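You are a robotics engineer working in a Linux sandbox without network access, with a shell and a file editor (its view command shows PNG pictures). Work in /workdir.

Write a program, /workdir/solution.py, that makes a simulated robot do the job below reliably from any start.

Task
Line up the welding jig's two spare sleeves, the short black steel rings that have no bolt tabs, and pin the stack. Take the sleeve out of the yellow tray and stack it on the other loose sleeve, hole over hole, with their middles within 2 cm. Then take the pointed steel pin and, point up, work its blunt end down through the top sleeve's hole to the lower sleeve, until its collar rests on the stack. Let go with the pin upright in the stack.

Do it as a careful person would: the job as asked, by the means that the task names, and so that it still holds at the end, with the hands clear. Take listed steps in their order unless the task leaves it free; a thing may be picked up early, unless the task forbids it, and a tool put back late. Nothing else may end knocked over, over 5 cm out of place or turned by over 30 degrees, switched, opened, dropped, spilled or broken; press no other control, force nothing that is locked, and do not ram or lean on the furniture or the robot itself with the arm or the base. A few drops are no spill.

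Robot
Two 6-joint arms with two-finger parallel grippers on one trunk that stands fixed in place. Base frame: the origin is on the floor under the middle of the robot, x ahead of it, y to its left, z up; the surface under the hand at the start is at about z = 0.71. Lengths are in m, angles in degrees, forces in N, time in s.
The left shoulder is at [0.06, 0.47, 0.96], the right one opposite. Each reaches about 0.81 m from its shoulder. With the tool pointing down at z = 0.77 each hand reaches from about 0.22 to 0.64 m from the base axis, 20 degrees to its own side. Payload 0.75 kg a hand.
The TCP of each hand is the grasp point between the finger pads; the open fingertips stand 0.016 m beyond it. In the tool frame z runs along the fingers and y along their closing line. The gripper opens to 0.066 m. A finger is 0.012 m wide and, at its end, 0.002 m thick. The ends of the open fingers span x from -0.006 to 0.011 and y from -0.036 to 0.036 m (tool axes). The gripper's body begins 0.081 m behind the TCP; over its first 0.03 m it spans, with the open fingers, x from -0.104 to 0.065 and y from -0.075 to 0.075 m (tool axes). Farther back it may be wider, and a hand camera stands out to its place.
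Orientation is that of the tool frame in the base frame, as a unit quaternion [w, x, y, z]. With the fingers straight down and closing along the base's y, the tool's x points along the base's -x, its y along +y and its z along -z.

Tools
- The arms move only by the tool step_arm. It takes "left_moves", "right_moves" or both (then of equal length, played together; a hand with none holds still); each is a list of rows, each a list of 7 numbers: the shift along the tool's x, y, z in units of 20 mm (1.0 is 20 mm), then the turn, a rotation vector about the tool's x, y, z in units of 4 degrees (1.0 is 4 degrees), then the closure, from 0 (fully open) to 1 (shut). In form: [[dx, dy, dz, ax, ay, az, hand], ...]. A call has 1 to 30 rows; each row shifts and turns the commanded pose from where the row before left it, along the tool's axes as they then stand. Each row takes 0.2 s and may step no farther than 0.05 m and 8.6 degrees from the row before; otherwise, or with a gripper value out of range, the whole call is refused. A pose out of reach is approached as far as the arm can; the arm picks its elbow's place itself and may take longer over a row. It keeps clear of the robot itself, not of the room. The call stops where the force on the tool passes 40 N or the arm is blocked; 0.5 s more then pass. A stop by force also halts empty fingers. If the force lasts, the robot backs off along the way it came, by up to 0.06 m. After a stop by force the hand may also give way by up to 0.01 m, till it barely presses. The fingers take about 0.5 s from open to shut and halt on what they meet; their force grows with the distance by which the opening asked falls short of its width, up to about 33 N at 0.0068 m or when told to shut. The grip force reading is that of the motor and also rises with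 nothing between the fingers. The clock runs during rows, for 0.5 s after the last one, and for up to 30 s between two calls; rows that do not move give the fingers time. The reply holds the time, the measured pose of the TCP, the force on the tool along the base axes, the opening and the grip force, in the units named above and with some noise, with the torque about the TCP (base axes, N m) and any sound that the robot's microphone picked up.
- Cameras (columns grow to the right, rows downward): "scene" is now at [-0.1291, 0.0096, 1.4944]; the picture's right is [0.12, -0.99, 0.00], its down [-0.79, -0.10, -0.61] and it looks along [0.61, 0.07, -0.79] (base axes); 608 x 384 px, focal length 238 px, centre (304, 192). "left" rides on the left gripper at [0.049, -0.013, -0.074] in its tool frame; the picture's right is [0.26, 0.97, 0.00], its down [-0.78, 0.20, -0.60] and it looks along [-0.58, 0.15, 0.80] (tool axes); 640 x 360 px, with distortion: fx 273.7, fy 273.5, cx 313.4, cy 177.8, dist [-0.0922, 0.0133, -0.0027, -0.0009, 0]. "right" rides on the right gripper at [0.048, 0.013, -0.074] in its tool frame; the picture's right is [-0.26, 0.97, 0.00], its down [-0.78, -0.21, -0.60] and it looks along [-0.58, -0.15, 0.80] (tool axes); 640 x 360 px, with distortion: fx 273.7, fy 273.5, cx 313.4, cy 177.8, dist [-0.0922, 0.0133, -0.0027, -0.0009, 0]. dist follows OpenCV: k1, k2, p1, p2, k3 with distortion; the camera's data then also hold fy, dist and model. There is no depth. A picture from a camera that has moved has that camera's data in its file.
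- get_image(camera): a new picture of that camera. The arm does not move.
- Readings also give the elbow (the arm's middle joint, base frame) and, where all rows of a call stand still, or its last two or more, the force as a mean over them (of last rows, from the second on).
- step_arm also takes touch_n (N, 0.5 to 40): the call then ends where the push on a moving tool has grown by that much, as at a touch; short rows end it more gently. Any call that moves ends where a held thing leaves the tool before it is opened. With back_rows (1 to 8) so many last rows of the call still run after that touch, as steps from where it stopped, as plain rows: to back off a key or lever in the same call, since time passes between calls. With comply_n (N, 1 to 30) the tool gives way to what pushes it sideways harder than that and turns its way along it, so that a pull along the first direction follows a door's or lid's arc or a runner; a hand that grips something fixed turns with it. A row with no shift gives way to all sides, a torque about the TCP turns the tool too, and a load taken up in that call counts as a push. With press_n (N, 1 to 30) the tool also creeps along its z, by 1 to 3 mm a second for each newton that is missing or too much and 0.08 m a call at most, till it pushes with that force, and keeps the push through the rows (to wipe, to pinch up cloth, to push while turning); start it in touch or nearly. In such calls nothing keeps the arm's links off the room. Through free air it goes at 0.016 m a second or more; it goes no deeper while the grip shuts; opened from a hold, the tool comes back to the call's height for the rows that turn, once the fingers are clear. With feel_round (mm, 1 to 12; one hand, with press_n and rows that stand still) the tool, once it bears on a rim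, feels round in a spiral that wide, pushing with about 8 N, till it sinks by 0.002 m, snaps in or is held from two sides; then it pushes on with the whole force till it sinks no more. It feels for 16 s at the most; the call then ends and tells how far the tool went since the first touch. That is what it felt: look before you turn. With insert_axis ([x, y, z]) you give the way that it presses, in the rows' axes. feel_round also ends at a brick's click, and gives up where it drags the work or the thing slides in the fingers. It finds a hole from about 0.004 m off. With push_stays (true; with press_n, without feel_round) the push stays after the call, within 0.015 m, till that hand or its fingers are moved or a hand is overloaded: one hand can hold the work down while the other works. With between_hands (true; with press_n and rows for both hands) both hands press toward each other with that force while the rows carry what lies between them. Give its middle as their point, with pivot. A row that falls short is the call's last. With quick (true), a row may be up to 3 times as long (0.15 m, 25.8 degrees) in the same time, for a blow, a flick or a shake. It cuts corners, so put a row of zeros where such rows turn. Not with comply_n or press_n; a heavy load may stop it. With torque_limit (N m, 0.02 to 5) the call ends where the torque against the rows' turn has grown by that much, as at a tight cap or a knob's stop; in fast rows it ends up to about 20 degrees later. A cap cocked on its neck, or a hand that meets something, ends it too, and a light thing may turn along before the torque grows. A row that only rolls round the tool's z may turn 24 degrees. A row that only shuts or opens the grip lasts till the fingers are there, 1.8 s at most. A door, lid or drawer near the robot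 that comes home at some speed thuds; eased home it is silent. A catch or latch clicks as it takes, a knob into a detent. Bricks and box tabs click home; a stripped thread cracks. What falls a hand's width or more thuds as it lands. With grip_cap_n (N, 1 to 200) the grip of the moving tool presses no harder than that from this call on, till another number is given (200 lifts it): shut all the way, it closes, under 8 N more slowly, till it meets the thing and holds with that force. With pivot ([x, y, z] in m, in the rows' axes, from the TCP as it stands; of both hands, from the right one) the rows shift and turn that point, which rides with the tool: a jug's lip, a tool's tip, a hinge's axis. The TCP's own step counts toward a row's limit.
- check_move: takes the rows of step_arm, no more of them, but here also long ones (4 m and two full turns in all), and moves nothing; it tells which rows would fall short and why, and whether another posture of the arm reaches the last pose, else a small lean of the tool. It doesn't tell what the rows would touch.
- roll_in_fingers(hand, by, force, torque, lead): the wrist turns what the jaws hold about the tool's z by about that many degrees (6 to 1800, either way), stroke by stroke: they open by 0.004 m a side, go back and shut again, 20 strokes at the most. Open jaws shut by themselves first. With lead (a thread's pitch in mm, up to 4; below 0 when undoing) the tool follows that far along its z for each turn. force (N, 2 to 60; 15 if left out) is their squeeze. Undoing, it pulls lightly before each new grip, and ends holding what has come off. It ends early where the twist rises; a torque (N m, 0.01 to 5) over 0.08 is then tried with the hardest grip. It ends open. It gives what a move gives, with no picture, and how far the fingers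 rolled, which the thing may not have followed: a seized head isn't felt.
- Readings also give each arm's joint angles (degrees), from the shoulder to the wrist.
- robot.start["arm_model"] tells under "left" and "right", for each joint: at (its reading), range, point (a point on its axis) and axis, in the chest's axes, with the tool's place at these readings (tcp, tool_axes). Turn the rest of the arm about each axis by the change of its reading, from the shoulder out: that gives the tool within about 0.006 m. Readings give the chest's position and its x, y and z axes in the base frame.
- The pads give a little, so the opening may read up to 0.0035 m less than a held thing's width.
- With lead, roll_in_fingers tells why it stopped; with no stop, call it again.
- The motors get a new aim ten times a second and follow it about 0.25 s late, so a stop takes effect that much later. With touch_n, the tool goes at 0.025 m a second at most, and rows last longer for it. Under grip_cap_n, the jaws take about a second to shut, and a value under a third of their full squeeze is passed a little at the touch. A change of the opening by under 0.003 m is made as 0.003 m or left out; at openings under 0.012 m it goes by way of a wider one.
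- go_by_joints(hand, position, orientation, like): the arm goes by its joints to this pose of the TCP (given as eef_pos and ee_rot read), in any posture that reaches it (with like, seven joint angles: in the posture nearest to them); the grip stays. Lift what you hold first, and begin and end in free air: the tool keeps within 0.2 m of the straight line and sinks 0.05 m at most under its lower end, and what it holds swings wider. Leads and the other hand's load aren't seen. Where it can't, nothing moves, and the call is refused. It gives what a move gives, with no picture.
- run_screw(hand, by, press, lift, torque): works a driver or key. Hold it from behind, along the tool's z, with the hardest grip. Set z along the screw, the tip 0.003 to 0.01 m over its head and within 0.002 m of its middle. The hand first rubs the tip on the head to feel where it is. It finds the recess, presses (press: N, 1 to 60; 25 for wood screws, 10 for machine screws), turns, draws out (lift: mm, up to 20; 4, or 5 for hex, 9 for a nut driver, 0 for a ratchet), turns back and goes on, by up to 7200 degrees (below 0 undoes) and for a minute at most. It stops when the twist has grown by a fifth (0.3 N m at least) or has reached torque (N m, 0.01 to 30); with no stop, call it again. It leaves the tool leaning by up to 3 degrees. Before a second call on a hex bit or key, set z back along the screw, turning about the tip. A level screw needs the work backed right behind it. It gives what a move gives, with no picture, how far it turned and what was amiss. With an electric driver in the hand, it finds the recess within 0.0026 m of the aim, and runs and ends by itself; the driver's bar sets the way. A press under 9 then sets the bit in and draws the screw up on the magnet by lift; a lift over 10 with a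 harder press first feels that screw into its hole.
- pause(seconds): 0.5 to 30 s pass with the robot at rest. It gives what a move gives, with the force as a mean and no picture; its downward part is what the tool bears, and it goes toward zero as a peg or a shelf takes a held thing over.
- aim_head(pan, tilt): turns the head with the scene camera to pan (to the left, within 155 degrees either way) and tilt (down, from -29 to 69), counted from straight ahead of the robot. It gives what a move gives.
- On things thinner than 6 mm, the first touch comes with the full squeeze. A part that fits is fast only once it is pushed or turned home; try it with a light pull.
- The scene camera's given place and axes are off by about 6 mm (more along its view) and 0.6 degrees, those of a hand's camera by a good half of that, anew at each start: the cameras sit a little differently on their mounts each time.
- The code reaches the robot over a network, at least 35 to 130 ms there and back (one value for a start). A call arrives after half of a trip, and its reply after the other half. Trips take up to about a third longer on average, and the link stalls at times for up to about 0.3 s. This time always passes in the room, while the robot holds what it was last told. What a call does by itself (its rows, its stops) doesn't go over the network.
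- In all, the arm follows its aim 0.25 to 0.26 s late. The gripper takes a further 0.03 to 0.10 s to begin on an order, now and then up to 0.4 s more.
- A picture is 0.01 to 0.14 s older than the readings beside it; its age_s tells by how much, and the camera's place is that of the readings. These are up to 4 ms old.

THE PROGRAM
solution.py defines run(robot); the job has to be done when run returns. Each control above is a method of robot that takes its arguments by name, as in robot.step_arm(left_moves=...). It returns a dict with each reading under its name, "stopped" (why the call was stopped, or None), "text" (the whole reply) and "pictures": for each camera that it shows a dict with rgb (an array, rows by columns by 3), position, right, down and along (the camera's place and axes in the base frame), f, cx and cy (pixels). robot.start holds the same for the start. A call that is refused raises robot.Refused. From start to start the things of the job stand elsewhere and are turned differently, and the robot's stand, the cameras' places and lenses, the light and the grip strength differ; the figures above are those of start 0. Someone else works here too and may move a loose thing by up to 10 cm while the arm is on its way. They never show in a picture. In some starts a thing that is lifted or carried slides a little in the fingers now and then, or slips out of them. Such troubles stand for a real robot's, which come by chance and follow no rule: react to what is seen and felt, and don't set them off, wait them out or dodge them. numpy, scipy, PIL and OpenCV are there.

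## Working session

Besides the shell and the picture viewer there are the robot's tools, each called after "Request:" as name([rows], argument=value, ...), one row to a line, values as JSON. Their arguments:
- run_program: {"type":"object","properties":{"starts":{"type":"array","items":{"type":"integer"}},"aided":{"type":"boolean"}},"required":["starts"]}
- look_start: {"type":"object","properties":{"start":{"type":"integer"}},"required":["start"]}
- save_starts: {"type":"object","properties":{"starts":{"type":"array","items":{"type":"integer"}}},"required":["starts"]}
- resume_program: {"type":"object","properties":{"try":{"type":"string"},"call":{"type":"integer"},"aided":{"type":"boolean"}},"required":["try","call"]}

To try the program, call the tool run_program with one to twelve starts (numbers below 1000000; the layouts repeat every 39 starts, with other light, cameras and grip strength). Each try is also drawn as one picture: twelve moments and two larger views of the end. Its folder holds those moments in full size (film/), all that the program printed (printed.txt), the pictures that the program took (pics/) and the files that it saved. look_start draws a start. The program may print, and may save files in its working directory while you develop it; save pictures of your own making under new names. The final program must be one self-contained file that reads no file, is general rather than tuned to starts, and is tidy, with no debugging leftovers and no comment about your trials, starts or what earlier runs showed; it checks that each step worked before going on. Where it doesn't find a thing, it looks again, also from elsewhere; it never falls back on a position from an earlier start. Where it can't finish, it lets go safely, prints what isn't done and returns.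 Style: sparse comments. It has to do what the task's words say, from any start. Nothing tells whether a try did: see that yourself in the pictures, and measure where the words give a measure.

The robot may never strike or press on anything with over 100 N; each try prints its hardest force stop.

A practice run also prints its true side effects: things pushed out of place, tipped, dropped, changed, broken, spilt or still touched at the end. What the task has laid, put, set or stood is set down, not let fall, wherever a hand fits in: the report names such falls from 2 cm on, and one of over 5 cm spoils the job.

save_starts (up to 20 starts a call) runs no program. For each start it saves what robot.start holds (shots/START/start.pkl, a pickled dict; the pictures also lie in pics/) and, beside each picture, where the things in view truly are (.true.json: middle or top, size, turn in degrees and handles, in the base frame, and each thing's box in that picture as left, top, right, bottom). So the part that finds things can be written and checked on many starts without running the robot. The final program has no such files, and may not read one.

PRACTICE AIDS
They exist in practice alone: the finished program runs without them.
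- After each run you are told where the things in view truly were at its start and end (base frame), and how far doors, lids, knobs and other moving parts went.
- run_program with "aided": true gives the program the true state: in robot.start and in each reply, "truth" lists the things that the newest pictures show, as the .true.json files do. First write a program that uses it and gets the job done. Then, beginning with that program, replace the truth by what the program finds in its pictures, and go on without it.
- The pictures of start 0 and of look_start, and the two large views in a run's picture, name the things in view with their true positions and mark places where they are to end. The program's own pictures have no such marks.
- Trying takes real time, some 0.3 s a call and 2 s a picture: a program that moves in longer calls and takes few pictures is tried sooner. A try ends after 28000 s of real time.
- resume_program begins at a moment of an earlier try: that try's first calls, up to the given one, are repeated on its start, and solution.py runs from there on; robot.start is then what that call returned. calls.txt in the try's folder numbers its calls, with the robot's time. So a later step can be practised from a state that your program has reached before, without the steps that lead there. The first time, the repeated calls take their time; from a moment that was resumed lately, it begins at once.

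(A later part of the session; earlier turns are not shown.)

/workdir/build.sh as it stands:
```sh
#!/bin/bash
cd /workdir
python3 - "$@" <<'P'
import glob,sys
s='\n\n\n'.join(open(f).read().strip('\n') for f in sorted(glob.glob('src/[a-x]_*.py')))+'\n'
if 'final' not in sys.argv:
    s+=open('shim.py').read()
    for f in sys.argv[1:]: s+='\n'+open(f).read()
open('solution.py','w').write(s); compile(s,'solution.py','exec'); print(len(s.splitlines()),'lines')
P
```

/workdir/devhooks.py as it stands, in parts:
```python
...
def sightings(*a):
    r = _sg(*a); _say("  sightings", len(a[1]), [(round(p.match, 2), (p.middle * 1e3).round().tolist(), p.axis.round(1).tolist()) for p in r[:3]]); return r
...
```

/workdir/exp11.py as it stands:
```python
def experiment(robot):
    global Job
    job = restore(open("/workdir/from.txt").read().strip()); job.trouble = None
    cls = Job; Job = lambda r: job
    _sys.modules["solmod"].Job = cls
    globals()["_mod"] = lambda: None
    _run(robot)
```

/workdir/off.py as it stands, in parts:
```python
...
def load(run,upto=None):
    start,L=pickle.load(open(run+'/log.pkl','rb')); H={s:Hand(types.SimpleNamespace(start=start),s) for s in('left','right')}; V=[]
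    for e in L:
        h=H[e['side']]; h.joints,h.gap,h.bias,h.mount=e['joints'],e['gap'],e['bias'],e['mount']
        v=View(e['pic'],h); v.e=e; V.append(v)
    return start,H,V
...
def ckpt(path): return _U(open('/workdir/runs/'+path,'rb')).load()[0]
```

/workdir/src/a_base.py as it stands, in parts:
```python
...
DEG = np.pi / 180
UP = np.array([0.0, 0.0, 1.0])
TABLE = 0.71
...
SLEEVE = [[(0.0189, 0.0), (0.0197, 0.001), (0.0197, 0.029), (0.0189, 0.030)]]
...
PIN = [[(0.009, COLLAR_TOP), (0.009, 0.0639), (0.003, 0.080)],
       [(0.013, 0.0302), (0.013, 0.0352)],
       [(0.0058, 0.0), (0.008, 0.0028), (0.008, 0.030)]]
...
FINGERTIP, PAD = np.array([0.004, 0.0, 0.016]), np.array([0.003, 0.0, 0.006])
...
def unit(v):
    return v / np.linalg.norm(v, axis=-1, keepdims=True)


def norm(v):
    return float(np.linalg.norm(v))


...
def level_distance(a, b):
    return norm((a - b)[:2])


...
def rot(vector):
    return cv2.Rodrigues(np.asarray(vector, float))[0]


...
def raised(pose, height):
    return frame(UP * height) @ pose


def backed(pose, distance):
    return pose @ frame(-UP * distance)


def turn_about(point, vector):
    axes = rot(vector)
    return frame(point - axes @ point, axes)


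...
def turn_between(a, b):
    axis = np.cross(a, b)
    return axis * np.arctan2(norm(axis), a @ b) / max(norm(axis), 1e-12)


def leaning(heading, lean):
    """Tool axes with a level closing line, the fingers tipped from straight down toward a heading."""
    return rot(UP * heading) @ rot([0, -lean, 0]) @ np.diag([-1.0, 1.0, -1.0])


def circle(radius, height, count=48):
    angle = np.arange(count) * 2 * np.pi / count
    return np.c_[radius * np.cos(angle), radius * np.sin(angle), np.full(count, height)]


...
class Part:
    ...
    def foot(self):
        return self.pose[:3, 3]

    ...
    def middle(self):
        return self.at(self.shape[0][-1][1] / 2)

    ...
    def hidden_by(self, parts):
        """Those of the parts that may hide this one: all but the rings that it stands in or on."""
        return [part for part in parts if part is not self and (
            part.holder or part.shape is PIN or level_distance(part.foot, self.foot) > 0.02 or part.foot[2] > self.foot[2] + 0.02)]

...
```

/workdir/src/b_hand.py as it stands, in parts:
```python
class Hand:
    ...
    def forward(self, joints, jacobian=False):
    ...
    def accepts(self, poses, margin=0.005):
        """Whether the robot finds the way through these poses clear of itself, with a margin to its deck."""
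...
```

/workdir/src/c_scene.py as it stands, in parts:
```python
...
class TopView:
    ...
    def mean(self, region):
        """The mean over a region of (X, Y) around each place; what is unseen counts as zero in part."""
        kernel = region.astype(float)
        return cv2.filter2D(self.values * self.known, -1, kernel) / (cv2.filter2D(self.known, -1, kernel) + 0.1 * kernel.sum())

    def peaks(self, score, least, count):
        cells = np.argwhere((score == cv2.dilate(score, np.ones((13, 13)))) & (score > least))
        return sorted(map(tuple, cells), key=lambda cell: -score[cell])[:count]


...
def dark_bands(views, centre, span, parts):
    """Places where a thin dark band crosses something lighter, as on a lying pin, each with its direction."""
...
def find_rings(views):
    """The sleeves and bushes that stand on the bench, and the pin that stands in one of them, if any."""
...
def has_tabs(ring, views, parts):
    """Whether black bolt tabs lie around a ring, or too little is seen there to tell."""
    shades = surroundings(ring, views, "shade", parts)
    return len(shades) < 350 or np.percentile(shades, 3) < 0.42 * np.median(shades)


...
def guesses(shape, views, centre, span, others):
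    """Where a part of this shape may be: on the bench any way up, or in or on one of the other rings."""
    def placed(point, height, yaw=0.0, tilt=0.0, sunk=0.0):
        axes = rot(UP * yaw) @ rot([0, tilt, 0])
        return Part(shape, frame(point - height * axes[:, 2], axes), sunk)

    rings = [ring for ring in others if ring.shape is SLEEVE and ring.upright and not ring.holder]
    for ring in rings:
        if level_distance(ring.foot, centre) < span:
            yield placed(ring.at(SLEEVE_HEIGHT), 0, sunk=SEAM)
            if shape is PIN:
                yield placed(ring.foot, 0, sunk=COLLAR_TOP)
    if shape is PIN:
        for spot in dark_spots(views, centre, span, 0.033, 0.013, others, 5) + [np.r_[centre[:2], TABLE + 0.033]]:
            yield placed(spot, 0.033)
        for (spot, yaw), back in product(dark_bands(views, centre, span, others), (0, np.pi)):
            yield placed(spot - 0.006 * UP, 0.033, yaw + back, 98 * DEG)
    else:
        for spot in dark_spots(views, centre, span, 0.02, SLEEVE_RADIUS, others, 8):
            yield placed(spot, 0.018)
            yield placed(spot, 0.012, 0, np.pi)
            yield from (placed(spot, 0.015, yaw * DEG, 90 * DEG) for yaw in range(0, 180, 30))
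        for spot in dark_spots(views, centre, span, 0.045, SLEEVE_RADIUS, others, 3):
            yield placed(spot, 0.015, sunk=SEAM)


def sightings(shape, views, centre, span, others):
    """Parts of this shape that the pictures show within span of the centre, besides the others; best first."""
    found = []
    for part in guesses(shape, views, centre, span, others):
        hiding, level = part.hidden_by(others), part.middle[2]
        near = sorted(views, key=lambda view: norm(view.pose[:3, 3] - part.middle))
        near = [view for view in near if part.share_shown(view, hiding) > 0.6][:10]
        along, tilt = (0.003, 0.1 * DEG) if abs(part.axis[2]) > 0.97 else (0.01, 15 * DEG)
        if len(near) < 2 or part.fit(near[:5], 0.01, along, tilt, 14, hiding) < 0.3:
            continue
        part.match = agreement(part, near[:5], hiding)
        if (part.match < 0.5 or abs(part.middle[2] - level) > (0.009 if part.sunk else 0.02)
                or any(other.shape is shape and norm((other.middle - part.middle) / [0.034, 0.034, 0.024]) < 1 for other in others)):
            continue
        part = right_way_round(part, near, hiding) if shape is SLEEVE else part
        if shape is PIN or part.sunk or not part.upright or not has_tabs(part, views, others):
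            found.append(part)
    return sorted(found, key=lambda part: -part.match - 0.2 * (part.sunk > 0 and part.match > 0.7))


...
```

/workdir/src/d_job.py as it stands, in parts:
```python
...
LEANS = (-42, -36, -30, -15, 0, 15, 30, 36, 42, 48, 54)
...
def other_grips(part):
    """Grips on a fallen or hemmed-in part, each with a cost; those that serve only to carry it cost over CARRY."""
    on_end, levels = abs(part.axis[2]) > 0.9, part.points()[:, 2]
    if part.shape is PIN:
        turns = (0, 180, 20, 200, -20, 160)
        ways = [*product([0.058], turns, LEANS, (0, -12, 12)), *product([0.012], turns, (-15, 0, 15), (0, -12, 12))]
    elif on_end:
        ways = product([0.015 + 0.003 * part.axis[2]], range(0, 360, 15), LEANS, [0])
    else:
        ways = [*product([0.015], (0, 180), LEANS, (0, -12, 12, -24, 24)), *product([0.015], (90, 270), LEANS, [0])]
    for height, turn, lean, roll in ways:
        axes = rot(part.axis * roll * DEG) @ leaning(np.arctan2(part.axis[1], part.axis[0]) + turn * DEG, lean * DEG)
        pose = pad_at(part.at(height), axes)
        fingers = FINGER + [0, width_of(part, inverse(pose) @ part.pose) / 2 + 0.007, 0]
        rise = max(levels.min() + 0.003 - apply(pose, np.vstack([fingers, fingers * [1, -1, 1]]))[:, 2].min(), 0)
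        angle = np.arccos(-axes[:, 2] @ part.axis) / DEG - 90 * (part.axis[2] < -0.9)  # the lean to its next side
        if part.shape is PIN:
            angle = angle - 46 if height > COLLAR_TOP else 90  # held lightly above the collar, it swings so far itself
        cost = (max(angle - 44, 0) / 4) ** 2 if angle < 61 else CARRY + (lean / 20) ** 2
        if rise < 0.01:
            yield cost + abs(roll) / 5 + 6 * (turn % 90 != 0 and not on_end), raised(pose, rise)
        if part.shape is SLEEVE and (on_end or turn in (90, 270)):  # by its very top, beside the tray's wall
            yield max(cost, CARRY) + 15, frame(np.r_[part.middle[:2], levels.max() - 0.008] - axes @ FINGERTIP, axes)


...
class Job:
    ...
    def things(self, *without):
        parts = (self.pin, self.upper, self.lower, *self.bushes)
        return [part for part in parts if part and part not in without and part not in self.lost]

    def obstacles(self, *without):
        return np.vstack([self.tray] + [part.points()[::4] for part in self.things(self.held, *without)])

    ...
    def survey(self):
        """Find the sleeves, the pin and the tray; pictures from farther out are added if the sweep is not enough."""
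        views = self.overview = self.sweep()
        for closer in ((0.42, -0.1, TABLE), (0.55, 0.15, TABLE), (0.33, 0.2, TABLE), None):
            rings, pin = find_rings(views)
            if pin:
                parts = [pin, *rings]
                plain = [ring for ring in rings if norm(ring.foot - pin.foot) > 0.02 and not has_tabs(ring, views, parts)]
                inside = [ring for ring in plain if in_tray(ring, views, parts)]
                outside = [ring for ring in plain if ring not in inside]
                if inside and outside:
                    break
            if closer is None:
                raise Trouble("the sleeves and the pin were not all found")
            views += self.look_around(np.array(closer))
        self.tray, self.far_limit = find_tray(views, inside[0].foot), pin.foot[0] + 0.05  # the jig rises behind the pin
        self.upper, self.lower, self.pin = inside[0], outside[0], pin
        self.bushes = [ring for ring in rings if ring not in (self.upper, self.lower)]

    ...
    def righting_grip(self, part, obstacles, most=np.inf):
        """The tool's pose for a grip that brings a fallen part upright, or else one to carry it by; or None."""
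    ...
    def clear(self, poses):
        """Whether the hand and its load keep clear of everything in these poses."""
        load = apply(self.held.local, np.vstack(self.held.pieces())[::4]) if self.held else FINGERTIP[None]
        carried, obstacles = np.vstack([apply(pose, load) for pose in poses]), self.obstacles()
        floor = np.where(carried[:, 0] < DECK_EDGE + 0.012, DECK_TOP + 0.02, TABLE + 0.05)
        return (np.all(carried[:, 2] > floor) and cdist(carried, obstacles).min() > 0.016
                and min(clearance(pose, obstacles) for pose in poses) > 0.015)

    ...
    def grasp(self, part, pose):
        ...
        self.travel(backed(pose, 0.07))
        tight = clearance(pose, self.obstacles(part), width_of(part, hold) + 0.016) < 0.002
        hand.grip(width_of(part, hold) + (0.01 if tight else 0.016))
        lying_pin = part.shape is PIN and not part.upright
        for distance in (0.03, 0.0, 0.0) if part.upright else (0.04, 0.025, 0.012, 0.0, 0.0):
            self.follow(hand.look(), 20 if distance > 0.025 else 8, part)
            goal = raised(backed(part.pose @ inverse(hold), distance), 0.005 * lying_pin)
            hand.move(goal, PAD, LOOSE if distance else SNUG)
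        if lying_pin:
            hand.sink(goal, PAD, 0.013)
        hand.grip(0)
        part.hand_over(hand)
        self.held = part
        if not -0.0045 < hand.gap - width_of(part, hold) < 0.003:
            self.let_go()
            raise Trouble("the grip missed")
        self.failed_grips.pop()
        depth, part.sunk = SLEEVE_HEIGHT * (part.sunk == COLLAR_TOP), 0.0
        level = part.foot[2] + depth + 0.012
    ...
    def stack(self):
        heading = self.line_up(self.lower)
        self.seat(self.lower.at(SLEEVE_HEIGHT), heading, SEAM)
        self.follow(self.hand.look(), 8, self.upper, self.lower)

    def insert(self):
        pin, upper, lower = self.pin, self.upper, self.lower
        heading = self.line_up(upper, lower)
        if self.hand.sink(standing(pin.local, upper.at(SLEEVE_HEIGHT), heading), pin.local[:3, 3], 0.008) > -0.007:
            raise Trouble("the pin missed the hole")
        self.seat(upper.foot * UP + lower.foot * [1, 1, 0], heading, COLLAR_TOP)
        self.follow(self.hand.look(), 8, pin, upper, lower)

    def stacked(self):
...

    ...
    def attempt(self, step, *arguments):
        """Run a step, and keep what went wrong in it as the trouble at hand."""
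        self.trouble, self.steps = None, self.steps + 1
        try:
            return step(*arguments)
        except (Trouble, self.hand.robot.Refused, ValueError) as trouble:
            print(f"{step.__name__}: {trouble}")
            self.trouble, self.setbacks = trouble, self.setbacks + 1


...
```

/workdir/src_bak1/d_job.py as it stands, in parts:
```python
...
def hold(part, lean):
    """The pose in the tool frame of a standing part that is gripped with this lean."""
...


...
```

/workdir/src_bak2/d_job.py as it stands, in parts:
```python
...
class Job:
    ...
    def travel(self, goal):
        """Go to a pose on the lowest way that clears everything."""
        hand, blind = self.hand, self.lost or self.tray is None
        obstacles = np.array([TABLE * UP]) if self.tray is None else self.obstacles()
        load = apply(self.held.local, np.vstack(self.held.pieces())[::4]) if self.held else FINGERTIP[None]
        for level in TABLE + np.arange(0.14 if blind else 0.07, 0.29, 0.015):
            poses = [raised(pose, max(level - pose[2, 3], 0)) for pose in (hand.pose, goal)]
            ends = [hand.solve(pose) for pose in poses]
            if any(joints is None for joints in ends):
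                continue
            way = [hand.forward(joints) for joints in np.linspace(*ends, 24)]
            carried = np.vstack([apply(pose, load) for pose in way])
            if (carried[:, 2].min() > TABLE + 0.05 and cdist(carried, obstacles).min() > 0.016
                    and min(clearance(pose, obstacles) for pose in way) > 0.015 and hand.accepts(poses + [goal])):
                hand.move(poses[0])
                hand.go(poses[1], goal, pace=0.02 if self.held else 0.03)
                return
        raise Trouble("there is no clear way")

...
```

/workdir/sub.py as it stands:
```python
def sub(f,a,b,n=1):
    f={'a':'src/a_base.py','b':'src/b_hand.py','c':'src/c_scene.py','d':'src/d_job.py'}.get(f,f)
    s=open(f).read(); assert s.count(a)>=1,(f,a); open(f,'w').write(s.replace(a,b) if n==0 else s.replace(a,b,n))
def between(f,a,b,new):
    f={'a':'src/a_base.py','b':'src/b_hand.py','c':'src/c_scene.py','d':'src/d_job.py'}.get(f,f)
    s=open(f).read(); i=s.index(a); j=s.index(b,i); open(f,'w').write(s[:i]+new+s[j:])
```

View /workdir/v/a.png

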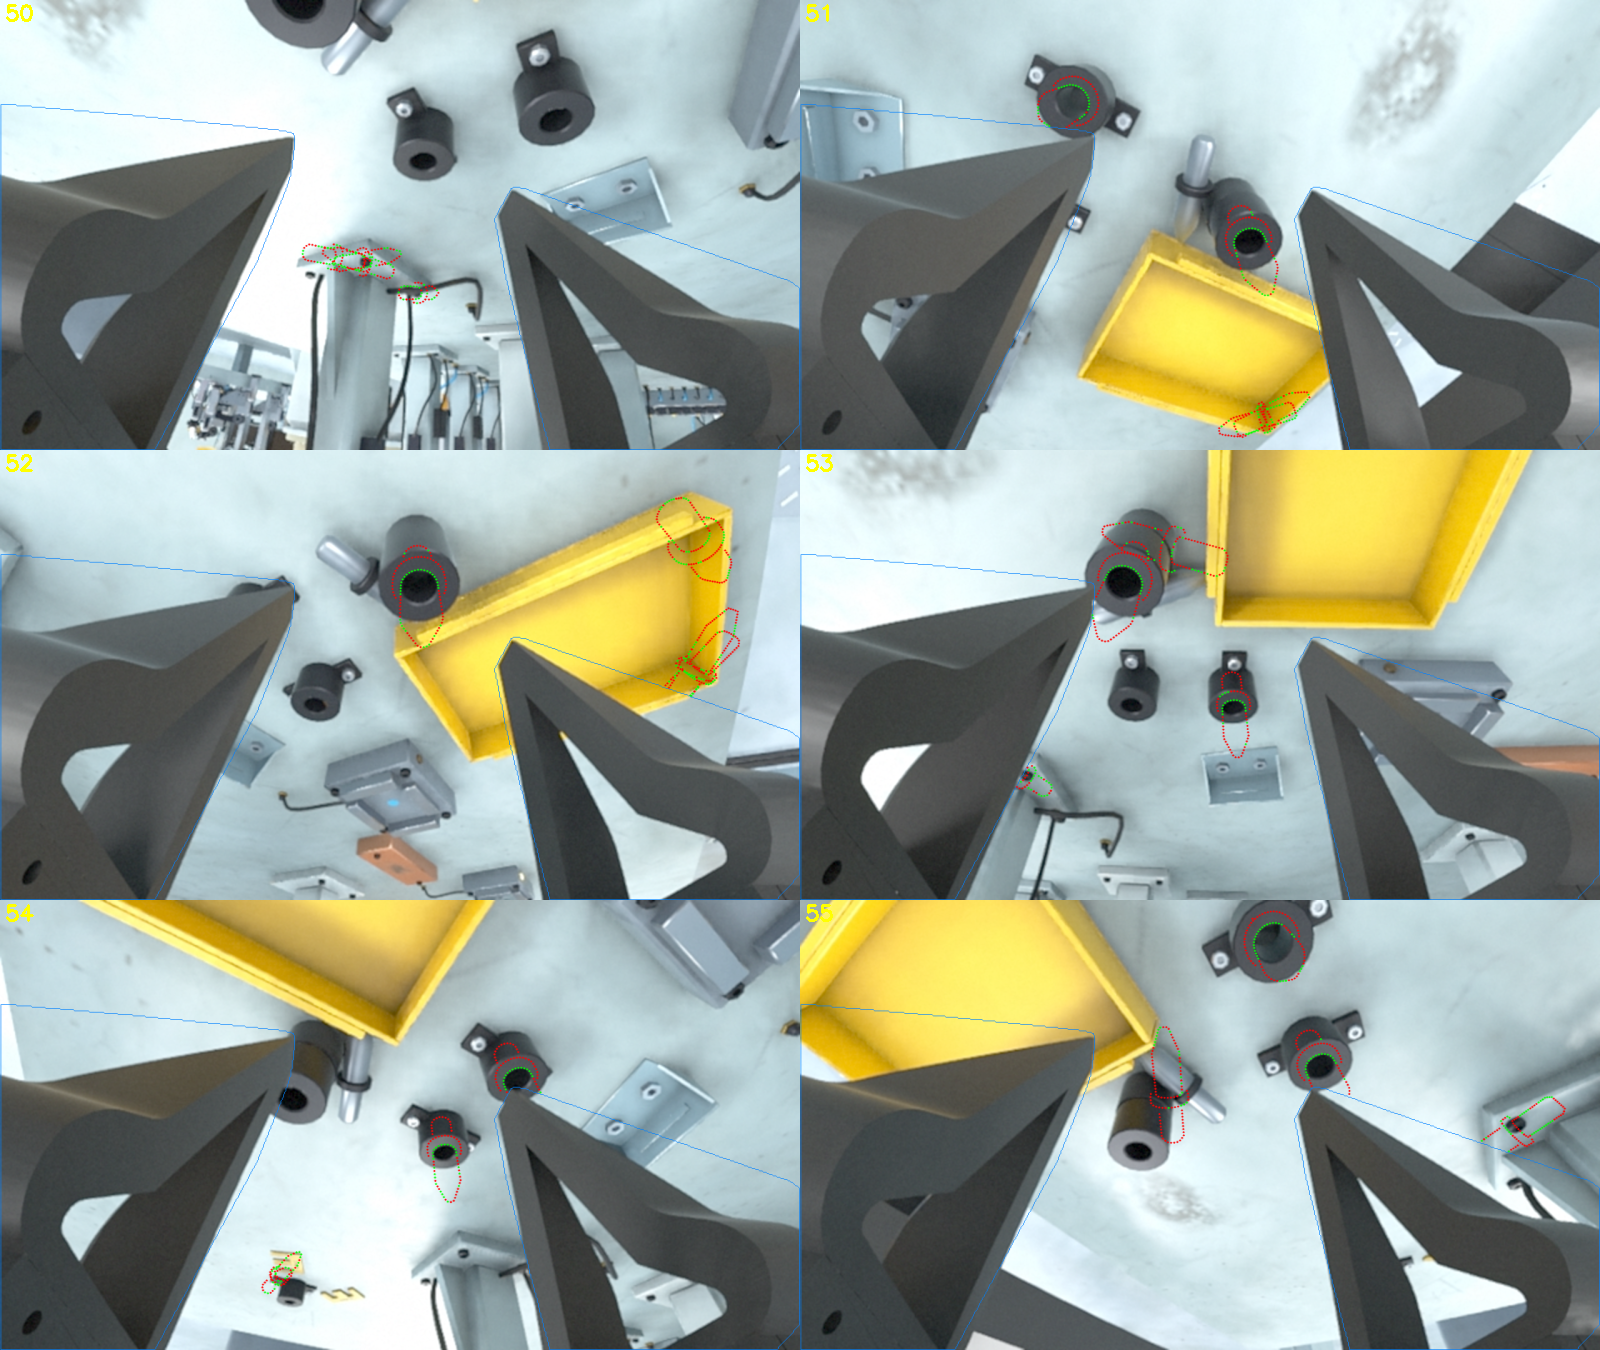

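```bash
cd /workdir; cat > /tmp/e.py <<'E'
import sys; sys.path.insert(0,'/workdir')
from sub import *
sub('d','''        turns = (0, 180, 20, 200, -20, 160)
        ways = [*product([0.058], turns, LEANS, (0, -12, 12)), *product([0.012], turns, (-15, 0, 15), (0, -12, 12))]
''','''        ways = product((0.058, 0.012), (0, 180, 20, 200, -20, 160), LEANS, (0, -12, 12))
''')
sub('c','''        for (spot, yaw), back in product(dark_bands(views, centre, span, others), (0, np.pi)):
''','''        collars = dark_bands(views, centre, span, others) + [  # against a ring, the collar does not stand out
            (ring.foot + spot, np.arctan2(spot[0], -spot[1])) for ring in rings for spot in circle(0.034, 0.02, 12)
            if not ring.sunk and level_distance(ring.foot, centre) < span]
        for (spot, yaw), back in product(collars, (0, np.pi)):
''')
E
python3 /tmp/e.py; cat > t43.py <<'E'
from off import *
st,H,V=load('runs/037_start20'); j=ckpt('037_start20/ck_277.pkl')
for a,b in ((50,57),(69,72),(87,94)):
    t=time.time(); r=sightings(PIN,V[a:b],j.pin.middle,.2,j.things()); print([(round(p.match,2),(p.middle*1e3).round(),p.axis) for p in r[:4]],time.time()-t)
j=ckpt('037_start20/ck_386.pkl'); t=time.time(); print(j.hand.side,j.righting_grip(j.pin,j.obstacles(j.pin)),time.time()-t)
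E
python3 t43.py
```

```text
[(0.85, array([437.,  67., 720.]), array([-0.3 ,  0.94, -0.15]))] 10.02969479560852
[] 2.3046019077301025
[(0.83, array([437.,  67., 720.]), array([-0.31,  0.94, -0.16]))] 7.956162691116333
right [[ 0.42 -0.91 -0.02  0.44]
 [-0.77 -0.37  0.53  0.04]
 [-0.49 -0.21 -0.85  0.73]
 [ 0.    0.    0.    1.  ]] 0.3814394474029541
```

```bash
cd /workdir; echo 037_start20/ck_277.pkl > from.txt; ./build.sh exp11.py
```

```text
1485 lines
```

Request:
resume_program(try="037_start20", call=277, aided=true)

```text
start 20: the program ran to its end; ended at 627 s after 263 calls; force stops 0; side effects: none; picture: runs/038_start20/film.png
truly, at the start (base frame, m): spare bush middle [0.33, 0.18, 0.729], turned -90.0 degrees; spare bush middle [0.41, 0.067, 0.725], turned 176.0 degrees; locating pin middle [0.53, 0.13, 0.75], turned -90.0 degrees; pin tray middle [0.35, 0.18, 0.727], turned -90.0 degrees; shim middle [0.5, -0.265, 0.711], turned -65.0 degrees
truly, at the end (base frame, m): spare bush middle [0.411, 0.066, 0.755], turned -103.0 degrees; spare bush middle [0.409, 0.067, 0.725], turned 176.0 degrees; locating pin middle [0.41, 0.066, 0.78], turned 129.0 degrees; pin tray middle [0.351, 0.183, 0.727], turned -88.0 degrees; gusset bracket middle [0.65, 0.15, 0.728], turned -78.0 degrees; shim middle [0.5, -0.265, 0.711], turned -65.0 degrees
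truly, parts that move: front right hand clamp turns from 0 (shut) to 75 (open) degrees: -0 at the start, -0 to -0 on the way, -0 at the end
Done: the sleeves are stacked and pinned.
```

```bash
cd /workdir; ./build.sh final; awk 'length>120 {print FILENAME":"FNR": "$0}' src/*.py; python3 - <<'E'
import re,ast
s=open('/workdir/solution.py').read(); t=ast.parse(s)
names=set()
for n in ast.walk(t):
    if isinstance(n,(ast.FunctionDef,ast.ClassDef)): names.add(n.name)
    if isinstance(n,ast.Name) and isinstance(n.ctx,ast.Store): names.add(n.id)
    if isinstance(n,ast.Attribute) and isinstance(n.ctx,ast.Store): names.add(n.attr)
    if isinstance(n,ast.alias): names.add(n.asname or n.name)
    if isinstance(n,ast.arg): names.add(n.arg)
print([n for n in names if len(re.findall(r'\b'+re.escape(n)+r'\b',s))<2])
E
python3 -m pyflakes solution.py 2>&1 | head
```

```text
1422 lines
src/a_base.py:279:             part.holder or part.shape is PIN or level_distance(part.foot, self.foot) > 0.02 or part.foot[2] > self.foot[2] + 0.02)]
src/a_base.py:321:         These count from the vertical, or from a held part's axis. Returns the share of the outline that lies on an edge.
src/b_hand.py:80:                 return joints if np.all(np.abs(joints - self.limits.mean(1)) < np.ptp(self.limits, 1) / 2 - margin) else None
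src/b_hand.py:97:             if reply["stopped"] or "out of reach" in reply["text"] or np.abs(self.command - self.joints).max() > 8 * DEG:
src/c_scene.py:19:         self.grid = np.stack(np.meshgrid(centre[0] + steps, centre[1] + steps, [TABLE + height]), axis=-1)[:, :, 0].swapaxes(0, 1)
src/c_scene.py:26:         return cv2.filter2D(self.values * self.known, -1, kernel) / (cv2.filter2D(self.known, -1, kernel) + 0.1 * kernel.sum())
src/c_scene.py:49:     return [(top.grid[cell], yaws[np.argmax(scores, axis=0)[cell]]) for cell in top.peaks(np.max(scores, axis=0), 1.1, 10)]
src/c_scene.py:81:     apart = [np.linalg.norm(points - part.foot, axis=1) > 0.038 for part in parts if level_distance(part.foot, ring.foot) > 0.03]
src/c_scene.py:159:                 or any(other.shape is shape and norm((other.middle - part.middle) / [0.034, 0.034, 0.024]) < 1 for other in others)):
src/d_job.py:85:         errors = {lean: abs(np.arccos(leaning(0, lean * DEG)[2] @ hold[:3, 2]) / DEG - tilt) for lean in range(-44, 53, 8)}
src/d_job.py:141:         offsets = [known.foot - seen.foot for seen in find_rings(views)[0] for known in self.things(self.pin, self.upper)]
src/d_job.py:181:                 plain = [ring for ring in rings if norm(ring.foot - pin.foot) > 0.02 and not has_tabs(ring, views, parts)]
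src/d_job.py:194:         """Look for a part around the place where it was last seen, then all over the bench; else leave it to the other hand."""
src/d_job.py:219:         """Measure a part on the bench afresh, and tell whether it is close to where it was, or to one of these shifts."""
src/d_job.py:283:         return self.hand.accepts([raised(backed(pose, 0.07), 0.08), backed(pose, 0.07), pose, raised(pose, 0.06)], 0.012)
src/d_job.py:359:             if (all(joints is not None for joints in ends) and self.clear([hand.forward(q) for q in np.linspace(*ends, 24)])
src/d_job.py:403:             part.local = turn_about(PAD, turn_between(part.local[:3, 2], unit(part.local[:3, 2] * [1, 0, 1]))) @ part.local
src/d_job.py:445:         shifts = [rot(UP * heading) @ [-back, side, 0] for back, side in product((0, 0.02, 0.04, 0.06), np.arange(-4, 5) * 0.02)]
src/d_job.py:582:         print("Not done:", "the pin is not in the stack." if job.stacked() else "the sleeves are neither stacked nor pinned.")
[]
python3.13: No module named pyflakes
```

```bash
cd /workdir; cat > /tmp/e.py <<'E'
import sys; sys.path.insert(0,'/workdir')
from sub import *
sub('a','''        return [part for part in parts if part is not self and (
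            part.holder or part.shape is PIN or level_distance(part.foot, self.foot) > 0.02 or part.foot[2] > self.foot[2] + 0.02)]''',
'''        def bears(part):
            return (part.shape is SLEEVE and not part.holder and level_distance(part.foot, self.foot) <= 0.02
                    and part.foot[2] <= self.foot[2] + 0.02)
        return [part for part in parts if part is not self and not bears(part)]''')
sub('a',"These count from the vertical, or from a held part's axis. Returns the share of the outline that lies on an edge.",
"These count from the vertical, or from a held part's axis. Returns the share of the outline found on an edge.")
sub('b','''                return joints if np.all(np.abs(joints - self.limits.mean(1)) < np.ptp(self.limits, 1) / 2 - margin) else None''',
'''                room = np.minimum(joints - self.limits[:, 0], self.limits[:, 1] - joints)
                return joints if np.all(room > margin) else None''')
sub('b','''            if reply["stopped"] or "out of reach" in reply["text"] or np.abs(self.command - self.joints).max() > 8 * DEG:''',
'''            short = "out of reach" in reply["text"] or np.abs(self.command - self.joints).max() > 8 * DEG
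            if reply["stopped"] or short:''')
sub('c','''        self.grid = np.stack(np.meshgrid(centre[0] + steps, centre[1] + steps, [TABLE + height]), axis=-1)[:, :, 0].swapaxes(0, 1)''',
'''        x, y = np.meshgrid(centre[0] + steps, centre[1] + steps, indexing="ij")
        self.grid = np.dstack([x, y, np.full_like(x, TABLE + height)])''')
sub('c','''        return cv2.filter2D(self.values * self.known, -1, kernel) / (cv2.filter2D(self.known, -1, kernel) + 0.1 * kernel.sum())''',
'''        total, weight = (cv2.filter2D(image, -1, kernel) for image in (self.values * self.known, self.known))
        return total / (weight + 0.1 * kernel.sum())''')
sub('c','''    return [(top.grid[cell], yaws[np.argmax(scores, axis=0)[cell]]) for cell in top.peaks(np.max(scores, axis=0), 1.1, 10)]''',
'''    best = yaws[np.argmax(scores, axis=0)]
    return [(top.grid[cell], best[cell]) for cell in top.peaks(np.max(scores, axis=0), 1.1, 10)]''')
sub('c','''    apart = [np.linalg.norm(points - part.foot, axis=1) > 0.038 for part in parts if level_distance(part.foot, ring.foot) > 0.03]''',
'''    apart = [np.linalg.norm(points - part.foot, axis=1) > 0.038
             for part in parts if level_distance(part.foot, ring.foot) > 0.03]''')
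sub('c','''        if (part.match < 0.5 or abs(part.middle[2] - level) > (0.009 if part.sunk else 0.02)
                or any(other.shape is shape and norm((other.middle - part.middle) / [0.034, 0.034, 0.024]) < 1 for other in others)):
''','''        known = any(norm((other.middle - part.middle) / [0.034, 0.034, 0.024]) < 1
                    for other in others if other.shape is shape)
        if known or part.match < 0.5 or abs(part.middle[2] - level) > (0.009 if part.sunk else 0.02):
''')
sub('d','''        errors = {lean: abs(np.arccos(leaning(0, lean * DEG)[2] @ hold[:3, 2]) / DEG - tilt) for lean in range(-44, 53, 8)}''',
'''        errors = {lean: abs(np.arccos(leaning(0, lean * DEG)[2] @ hold[:3, 2]) / DEG - tilt)
                  for lean in range(-44, 53, 8)}''')
sub('d','''        offsets = [known.foot - seen.foot for seen in find_rings(views)[0] for known in self.things(self.pin, self.upper)]
        offsets = [offset for offset in offsets if norm(offset) < 0.03]
''','''        pairs = product(self.things(self.pin, self.upper), find_rings(views)[0])
        offsets = [known.foot - seen.foot for known, seen in pairs if norm(known.foot - seen.foot) < 0.03]
''')
sub('d','''                parts = [pin, *rings]
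                plain = [ring for ring in rings if norm(ring.foot - pin.foot) > 0.02 and not has_tabs(ring, views, parts)]
''','''                parts, empty = [pin, *rings], [ring for ring in rings if norm(ring.foot - pin.foot) > 0.02]
                plain = [ring for ring in empty if not has_tabs(ring, views, parts)]
''')
sub('d','Look for a part around the place where it was last seen, then all over the bench; else leave it to the other hand.','Look for a part where it was last seen, then all over the bench; else leave it to the other hand.')
sub('d','Measure a part on the bench afresh, and tell whether it is close to where it was, or to one of these shifts.','Measure a part on the bench afresh; tells whether it is close to where it was, after one of the shifts.')
sub('d','''        return self.hand.accepts([raised(backed(pose, 0.07), 0.08), backed(pose, 0.07), pose, raised(pose, 0.06)], 0.012)''',
'''        before = backed(pose, 0.07)
        return self.hand.accepts([raised(before, 0.08), before, pose, raised(pose, 0.06)], 0.012)''')
sub('d','''            if (all(joints is not None for joints in ends) and self.clear([hand.forward(q) for q in np.linspace(*ends, 24)])
                    and hand.accepts(poses + [goal])):
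''','''            if any(joints is None for joints in ends):
                continue
            if self.clear([hand.forward(joints) for joints in np.linspace(*ends, 24)]) and hand.accepts(poses + [goal]):
''')
sub('d','''        if lying_pin:
            part.local = turn_about(PAD, turn_between(part.local[:3, 2], unit(part.local[:3, 2] * [1, 0, 1]))) @ part.local
''','''        if lying_pin:  # the jaws square it
            axis = part.local[:3, 2]
            part.local = turn_about(PAD, turn_between(axis, unit(axis * [1, 0, 1]))) @ part.local
''')
sub('d','''        shifts = [rot(UP * heading) @ [-back, side, 0] for back, side in product((0, 0.02, 0.04, 0.06), np.arange(-4, 5) * 0.02)]''',
'''        shifts = [rot(UP * heading) @ [-back, side, 0] * 0.02 for back, side in product(range(4), range(-4, 5))]''')
sub('d','''        print("Not done:", "the pin is not in the stack." if job.stacked() else "the sleeves are neither stacked nor pinned.")''',
'''        print("Not done:", "the pin is not in the stack." if job.stacked() else "the sleeves are not stacked or pinned.")''')
E
python3 /tmp/e.py; awk 'length>120 {print FILENAME":"FNR": "$0}' src/*.py; python3 t43.py; python3 t29.py 033 2>&1 | cut -c1-200; ./build.sh final
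```

```text
src/d_job.py:586:         print("Not done:", "the pin is not in the stack." if job.stacked() else "the sleeves are not stacked or pinned.")
[(0.85, array([437.,  67., 720.]), array([-0.3 ,  0.94, -0.15]))] 13.046215534210205
[] 2.449427843093872
[(0.83, array([437.,  67., 720.]), array([-0.31,  0.94, -0.16]))] 11.702402353286743
right [[ 0.42 -0.91 -0.02  0.44]
 [-0.77 -0.37  0.53  0.04]
 [-0.49 -0.21 -0.85  0.73]
 [ 0.    0.    0.    1.  ]] 0.4851982593536377
033_start40 4.6s [[536, 180], [336, 230], [503, 10], [535, 100], [536, 180], [534, -276]] 0.80 | 22 -91 room 15 | 26 -31 room 10 3.7s spot [[0.33, 0.07], [0.39, 0.07], [0.29, 0.03], [0.45, 0.08], [0.4
033_start41 4.7s [[431, 125], [232, 176], [311, -149], [431, 45], [432, 125]] 0.77 | 30 -120 room 7 | 34 -13 room 11 3.7s spot [[0.33, 0.02], [0.33, -0.04], [0.39, -0.05], [0.27, 0.02], [0.45, -0.06],
033_start43 4.8s [[481, 126], [282, 177], [295, -5], [481, 46], [481, 126]] 0.77 | 14 -83 room 14 | 22 -39 room 10 5.5s spot [[0.38, 0.03], [0.39, -0.03], [0.39, -0.09], [0.45, -0.05], [0.33, 0.06], [
033_start45 3.7s [[543, 90], [342, 137], [477, -98], [545, 10], [544, 90]] 0.80 | 38 -120 room 4 | 42 -8 room 10 4.6s spot [[0.37, -0.02], [0.43, -0.01], [0.32, -0.06], [0.33, -0.19], [0.4, 0.12], [0.
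033_start48 3.7s [[580, 216], [381, 271], [426, -20], [578, 136], [580, 216]] 0.81 | 14 -2 room 15 | 22 -26 room 11 4.5s spot [[0.34, 0.08], [0.39, 0.11], [0.31, 0.03], [0.33, -0.04], [0.45, 0.11], [0
033_start49 5.4s [[433, 137], [232, 184], [339, -82], [434, 57], [433, 137]] 0.70 | 18 1 room 15 | 22 -42 room 10 4.2s spot [[0.34, 0.04], [0.38, -0.01], [0.42, -0.05], [0.43, -0.12], [0.31, -0.01], [
033_start52 5.8s [[424, 74], [224, 127], [220, -86], [422, -5], [424, 74]] 0.78 | 14 -4 room 9 | 22 -47 room 8 6.2s spot [[0.33, -0.05], [0.33, -0.11], [0.39, -0.11], [0.4, 0.14], [0.33, -0.17], [0.28
033_start55 4.0s [[533, 190], [332, 236], [441, -66], [534, 109], [533, 189]] 0.78 | 26 -91 room 13 | 30 -11 room 10 3.4s spot [[0.33, 0.08], [0.42, 0.08], [0.46, 0.04], [0.28, 0.04], [0.51, 0.01], [0
033_start62 7.5s [[628, 188], [425, 235], [420, -55], [628, 107], [627, 188]] 0.75 | 22 -3 room 12 | 26 -26 room 9 3.6s spot [[0.36, 0.03], [0.41, 0.07], [0.33, -0.03], [0.47, 0.09], [0.33, -0.09], [0
033_start64 7.9s [[528, 121], [328, 174], [416, -16], [526, 41], [528, 121], [517, -330]] 0.79 | 14 -48 room 13 | 22 -37 room 10 4.1s spot [[0.32, 0.01], [0.37, 0.04], [0.28, -0.03], [0.34, -0.16], [0
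033_start75 4.6s [[579, 215], [379, 270], [498, -51], [577, 134], [578, 215], [562, -239]] 0.82 | 34 -102 room 4 | 38 4 room 9 4.1s spot [[0.35, 0.09], [0.31, 0.05], [0.41, 0.11], [0.33, -0.03], [0.47
033_start77 4.1s [[482, 31], [282, 81], [333, -32], [482, 31], [482, -49]] 0.82 | 14 -60 room 13 | 22 -46 room 9 5.9s spot [[0.4, -0.11], [0.35, 0.09], [0.45, 0.1], [0.39, -0.17], [0.39, 0.24], [0.33,
1435 lines
```

```bash
cd /workdir; cat > /tmp/e.py <<'E'
import sys; sys.path.insert(0,'/workdir')
from sub import *
sub('d','''        print("Not done:", "the pin is not in the stack." if job.stacked() else "the sleeves are not stacked or pinned.")''',
'''        print("Not done: the sleeves are", "stacked but not pinned." if job.stacked() else "not stacked or pinned.")''')
sub('d','self.hand.robot.Refused, ValueError)','self.hand.robot.Refused, ValueError, cv2.error)')
E
python3 /tmp/e.py; ./build.sh final
```

```text
1435 lines
```

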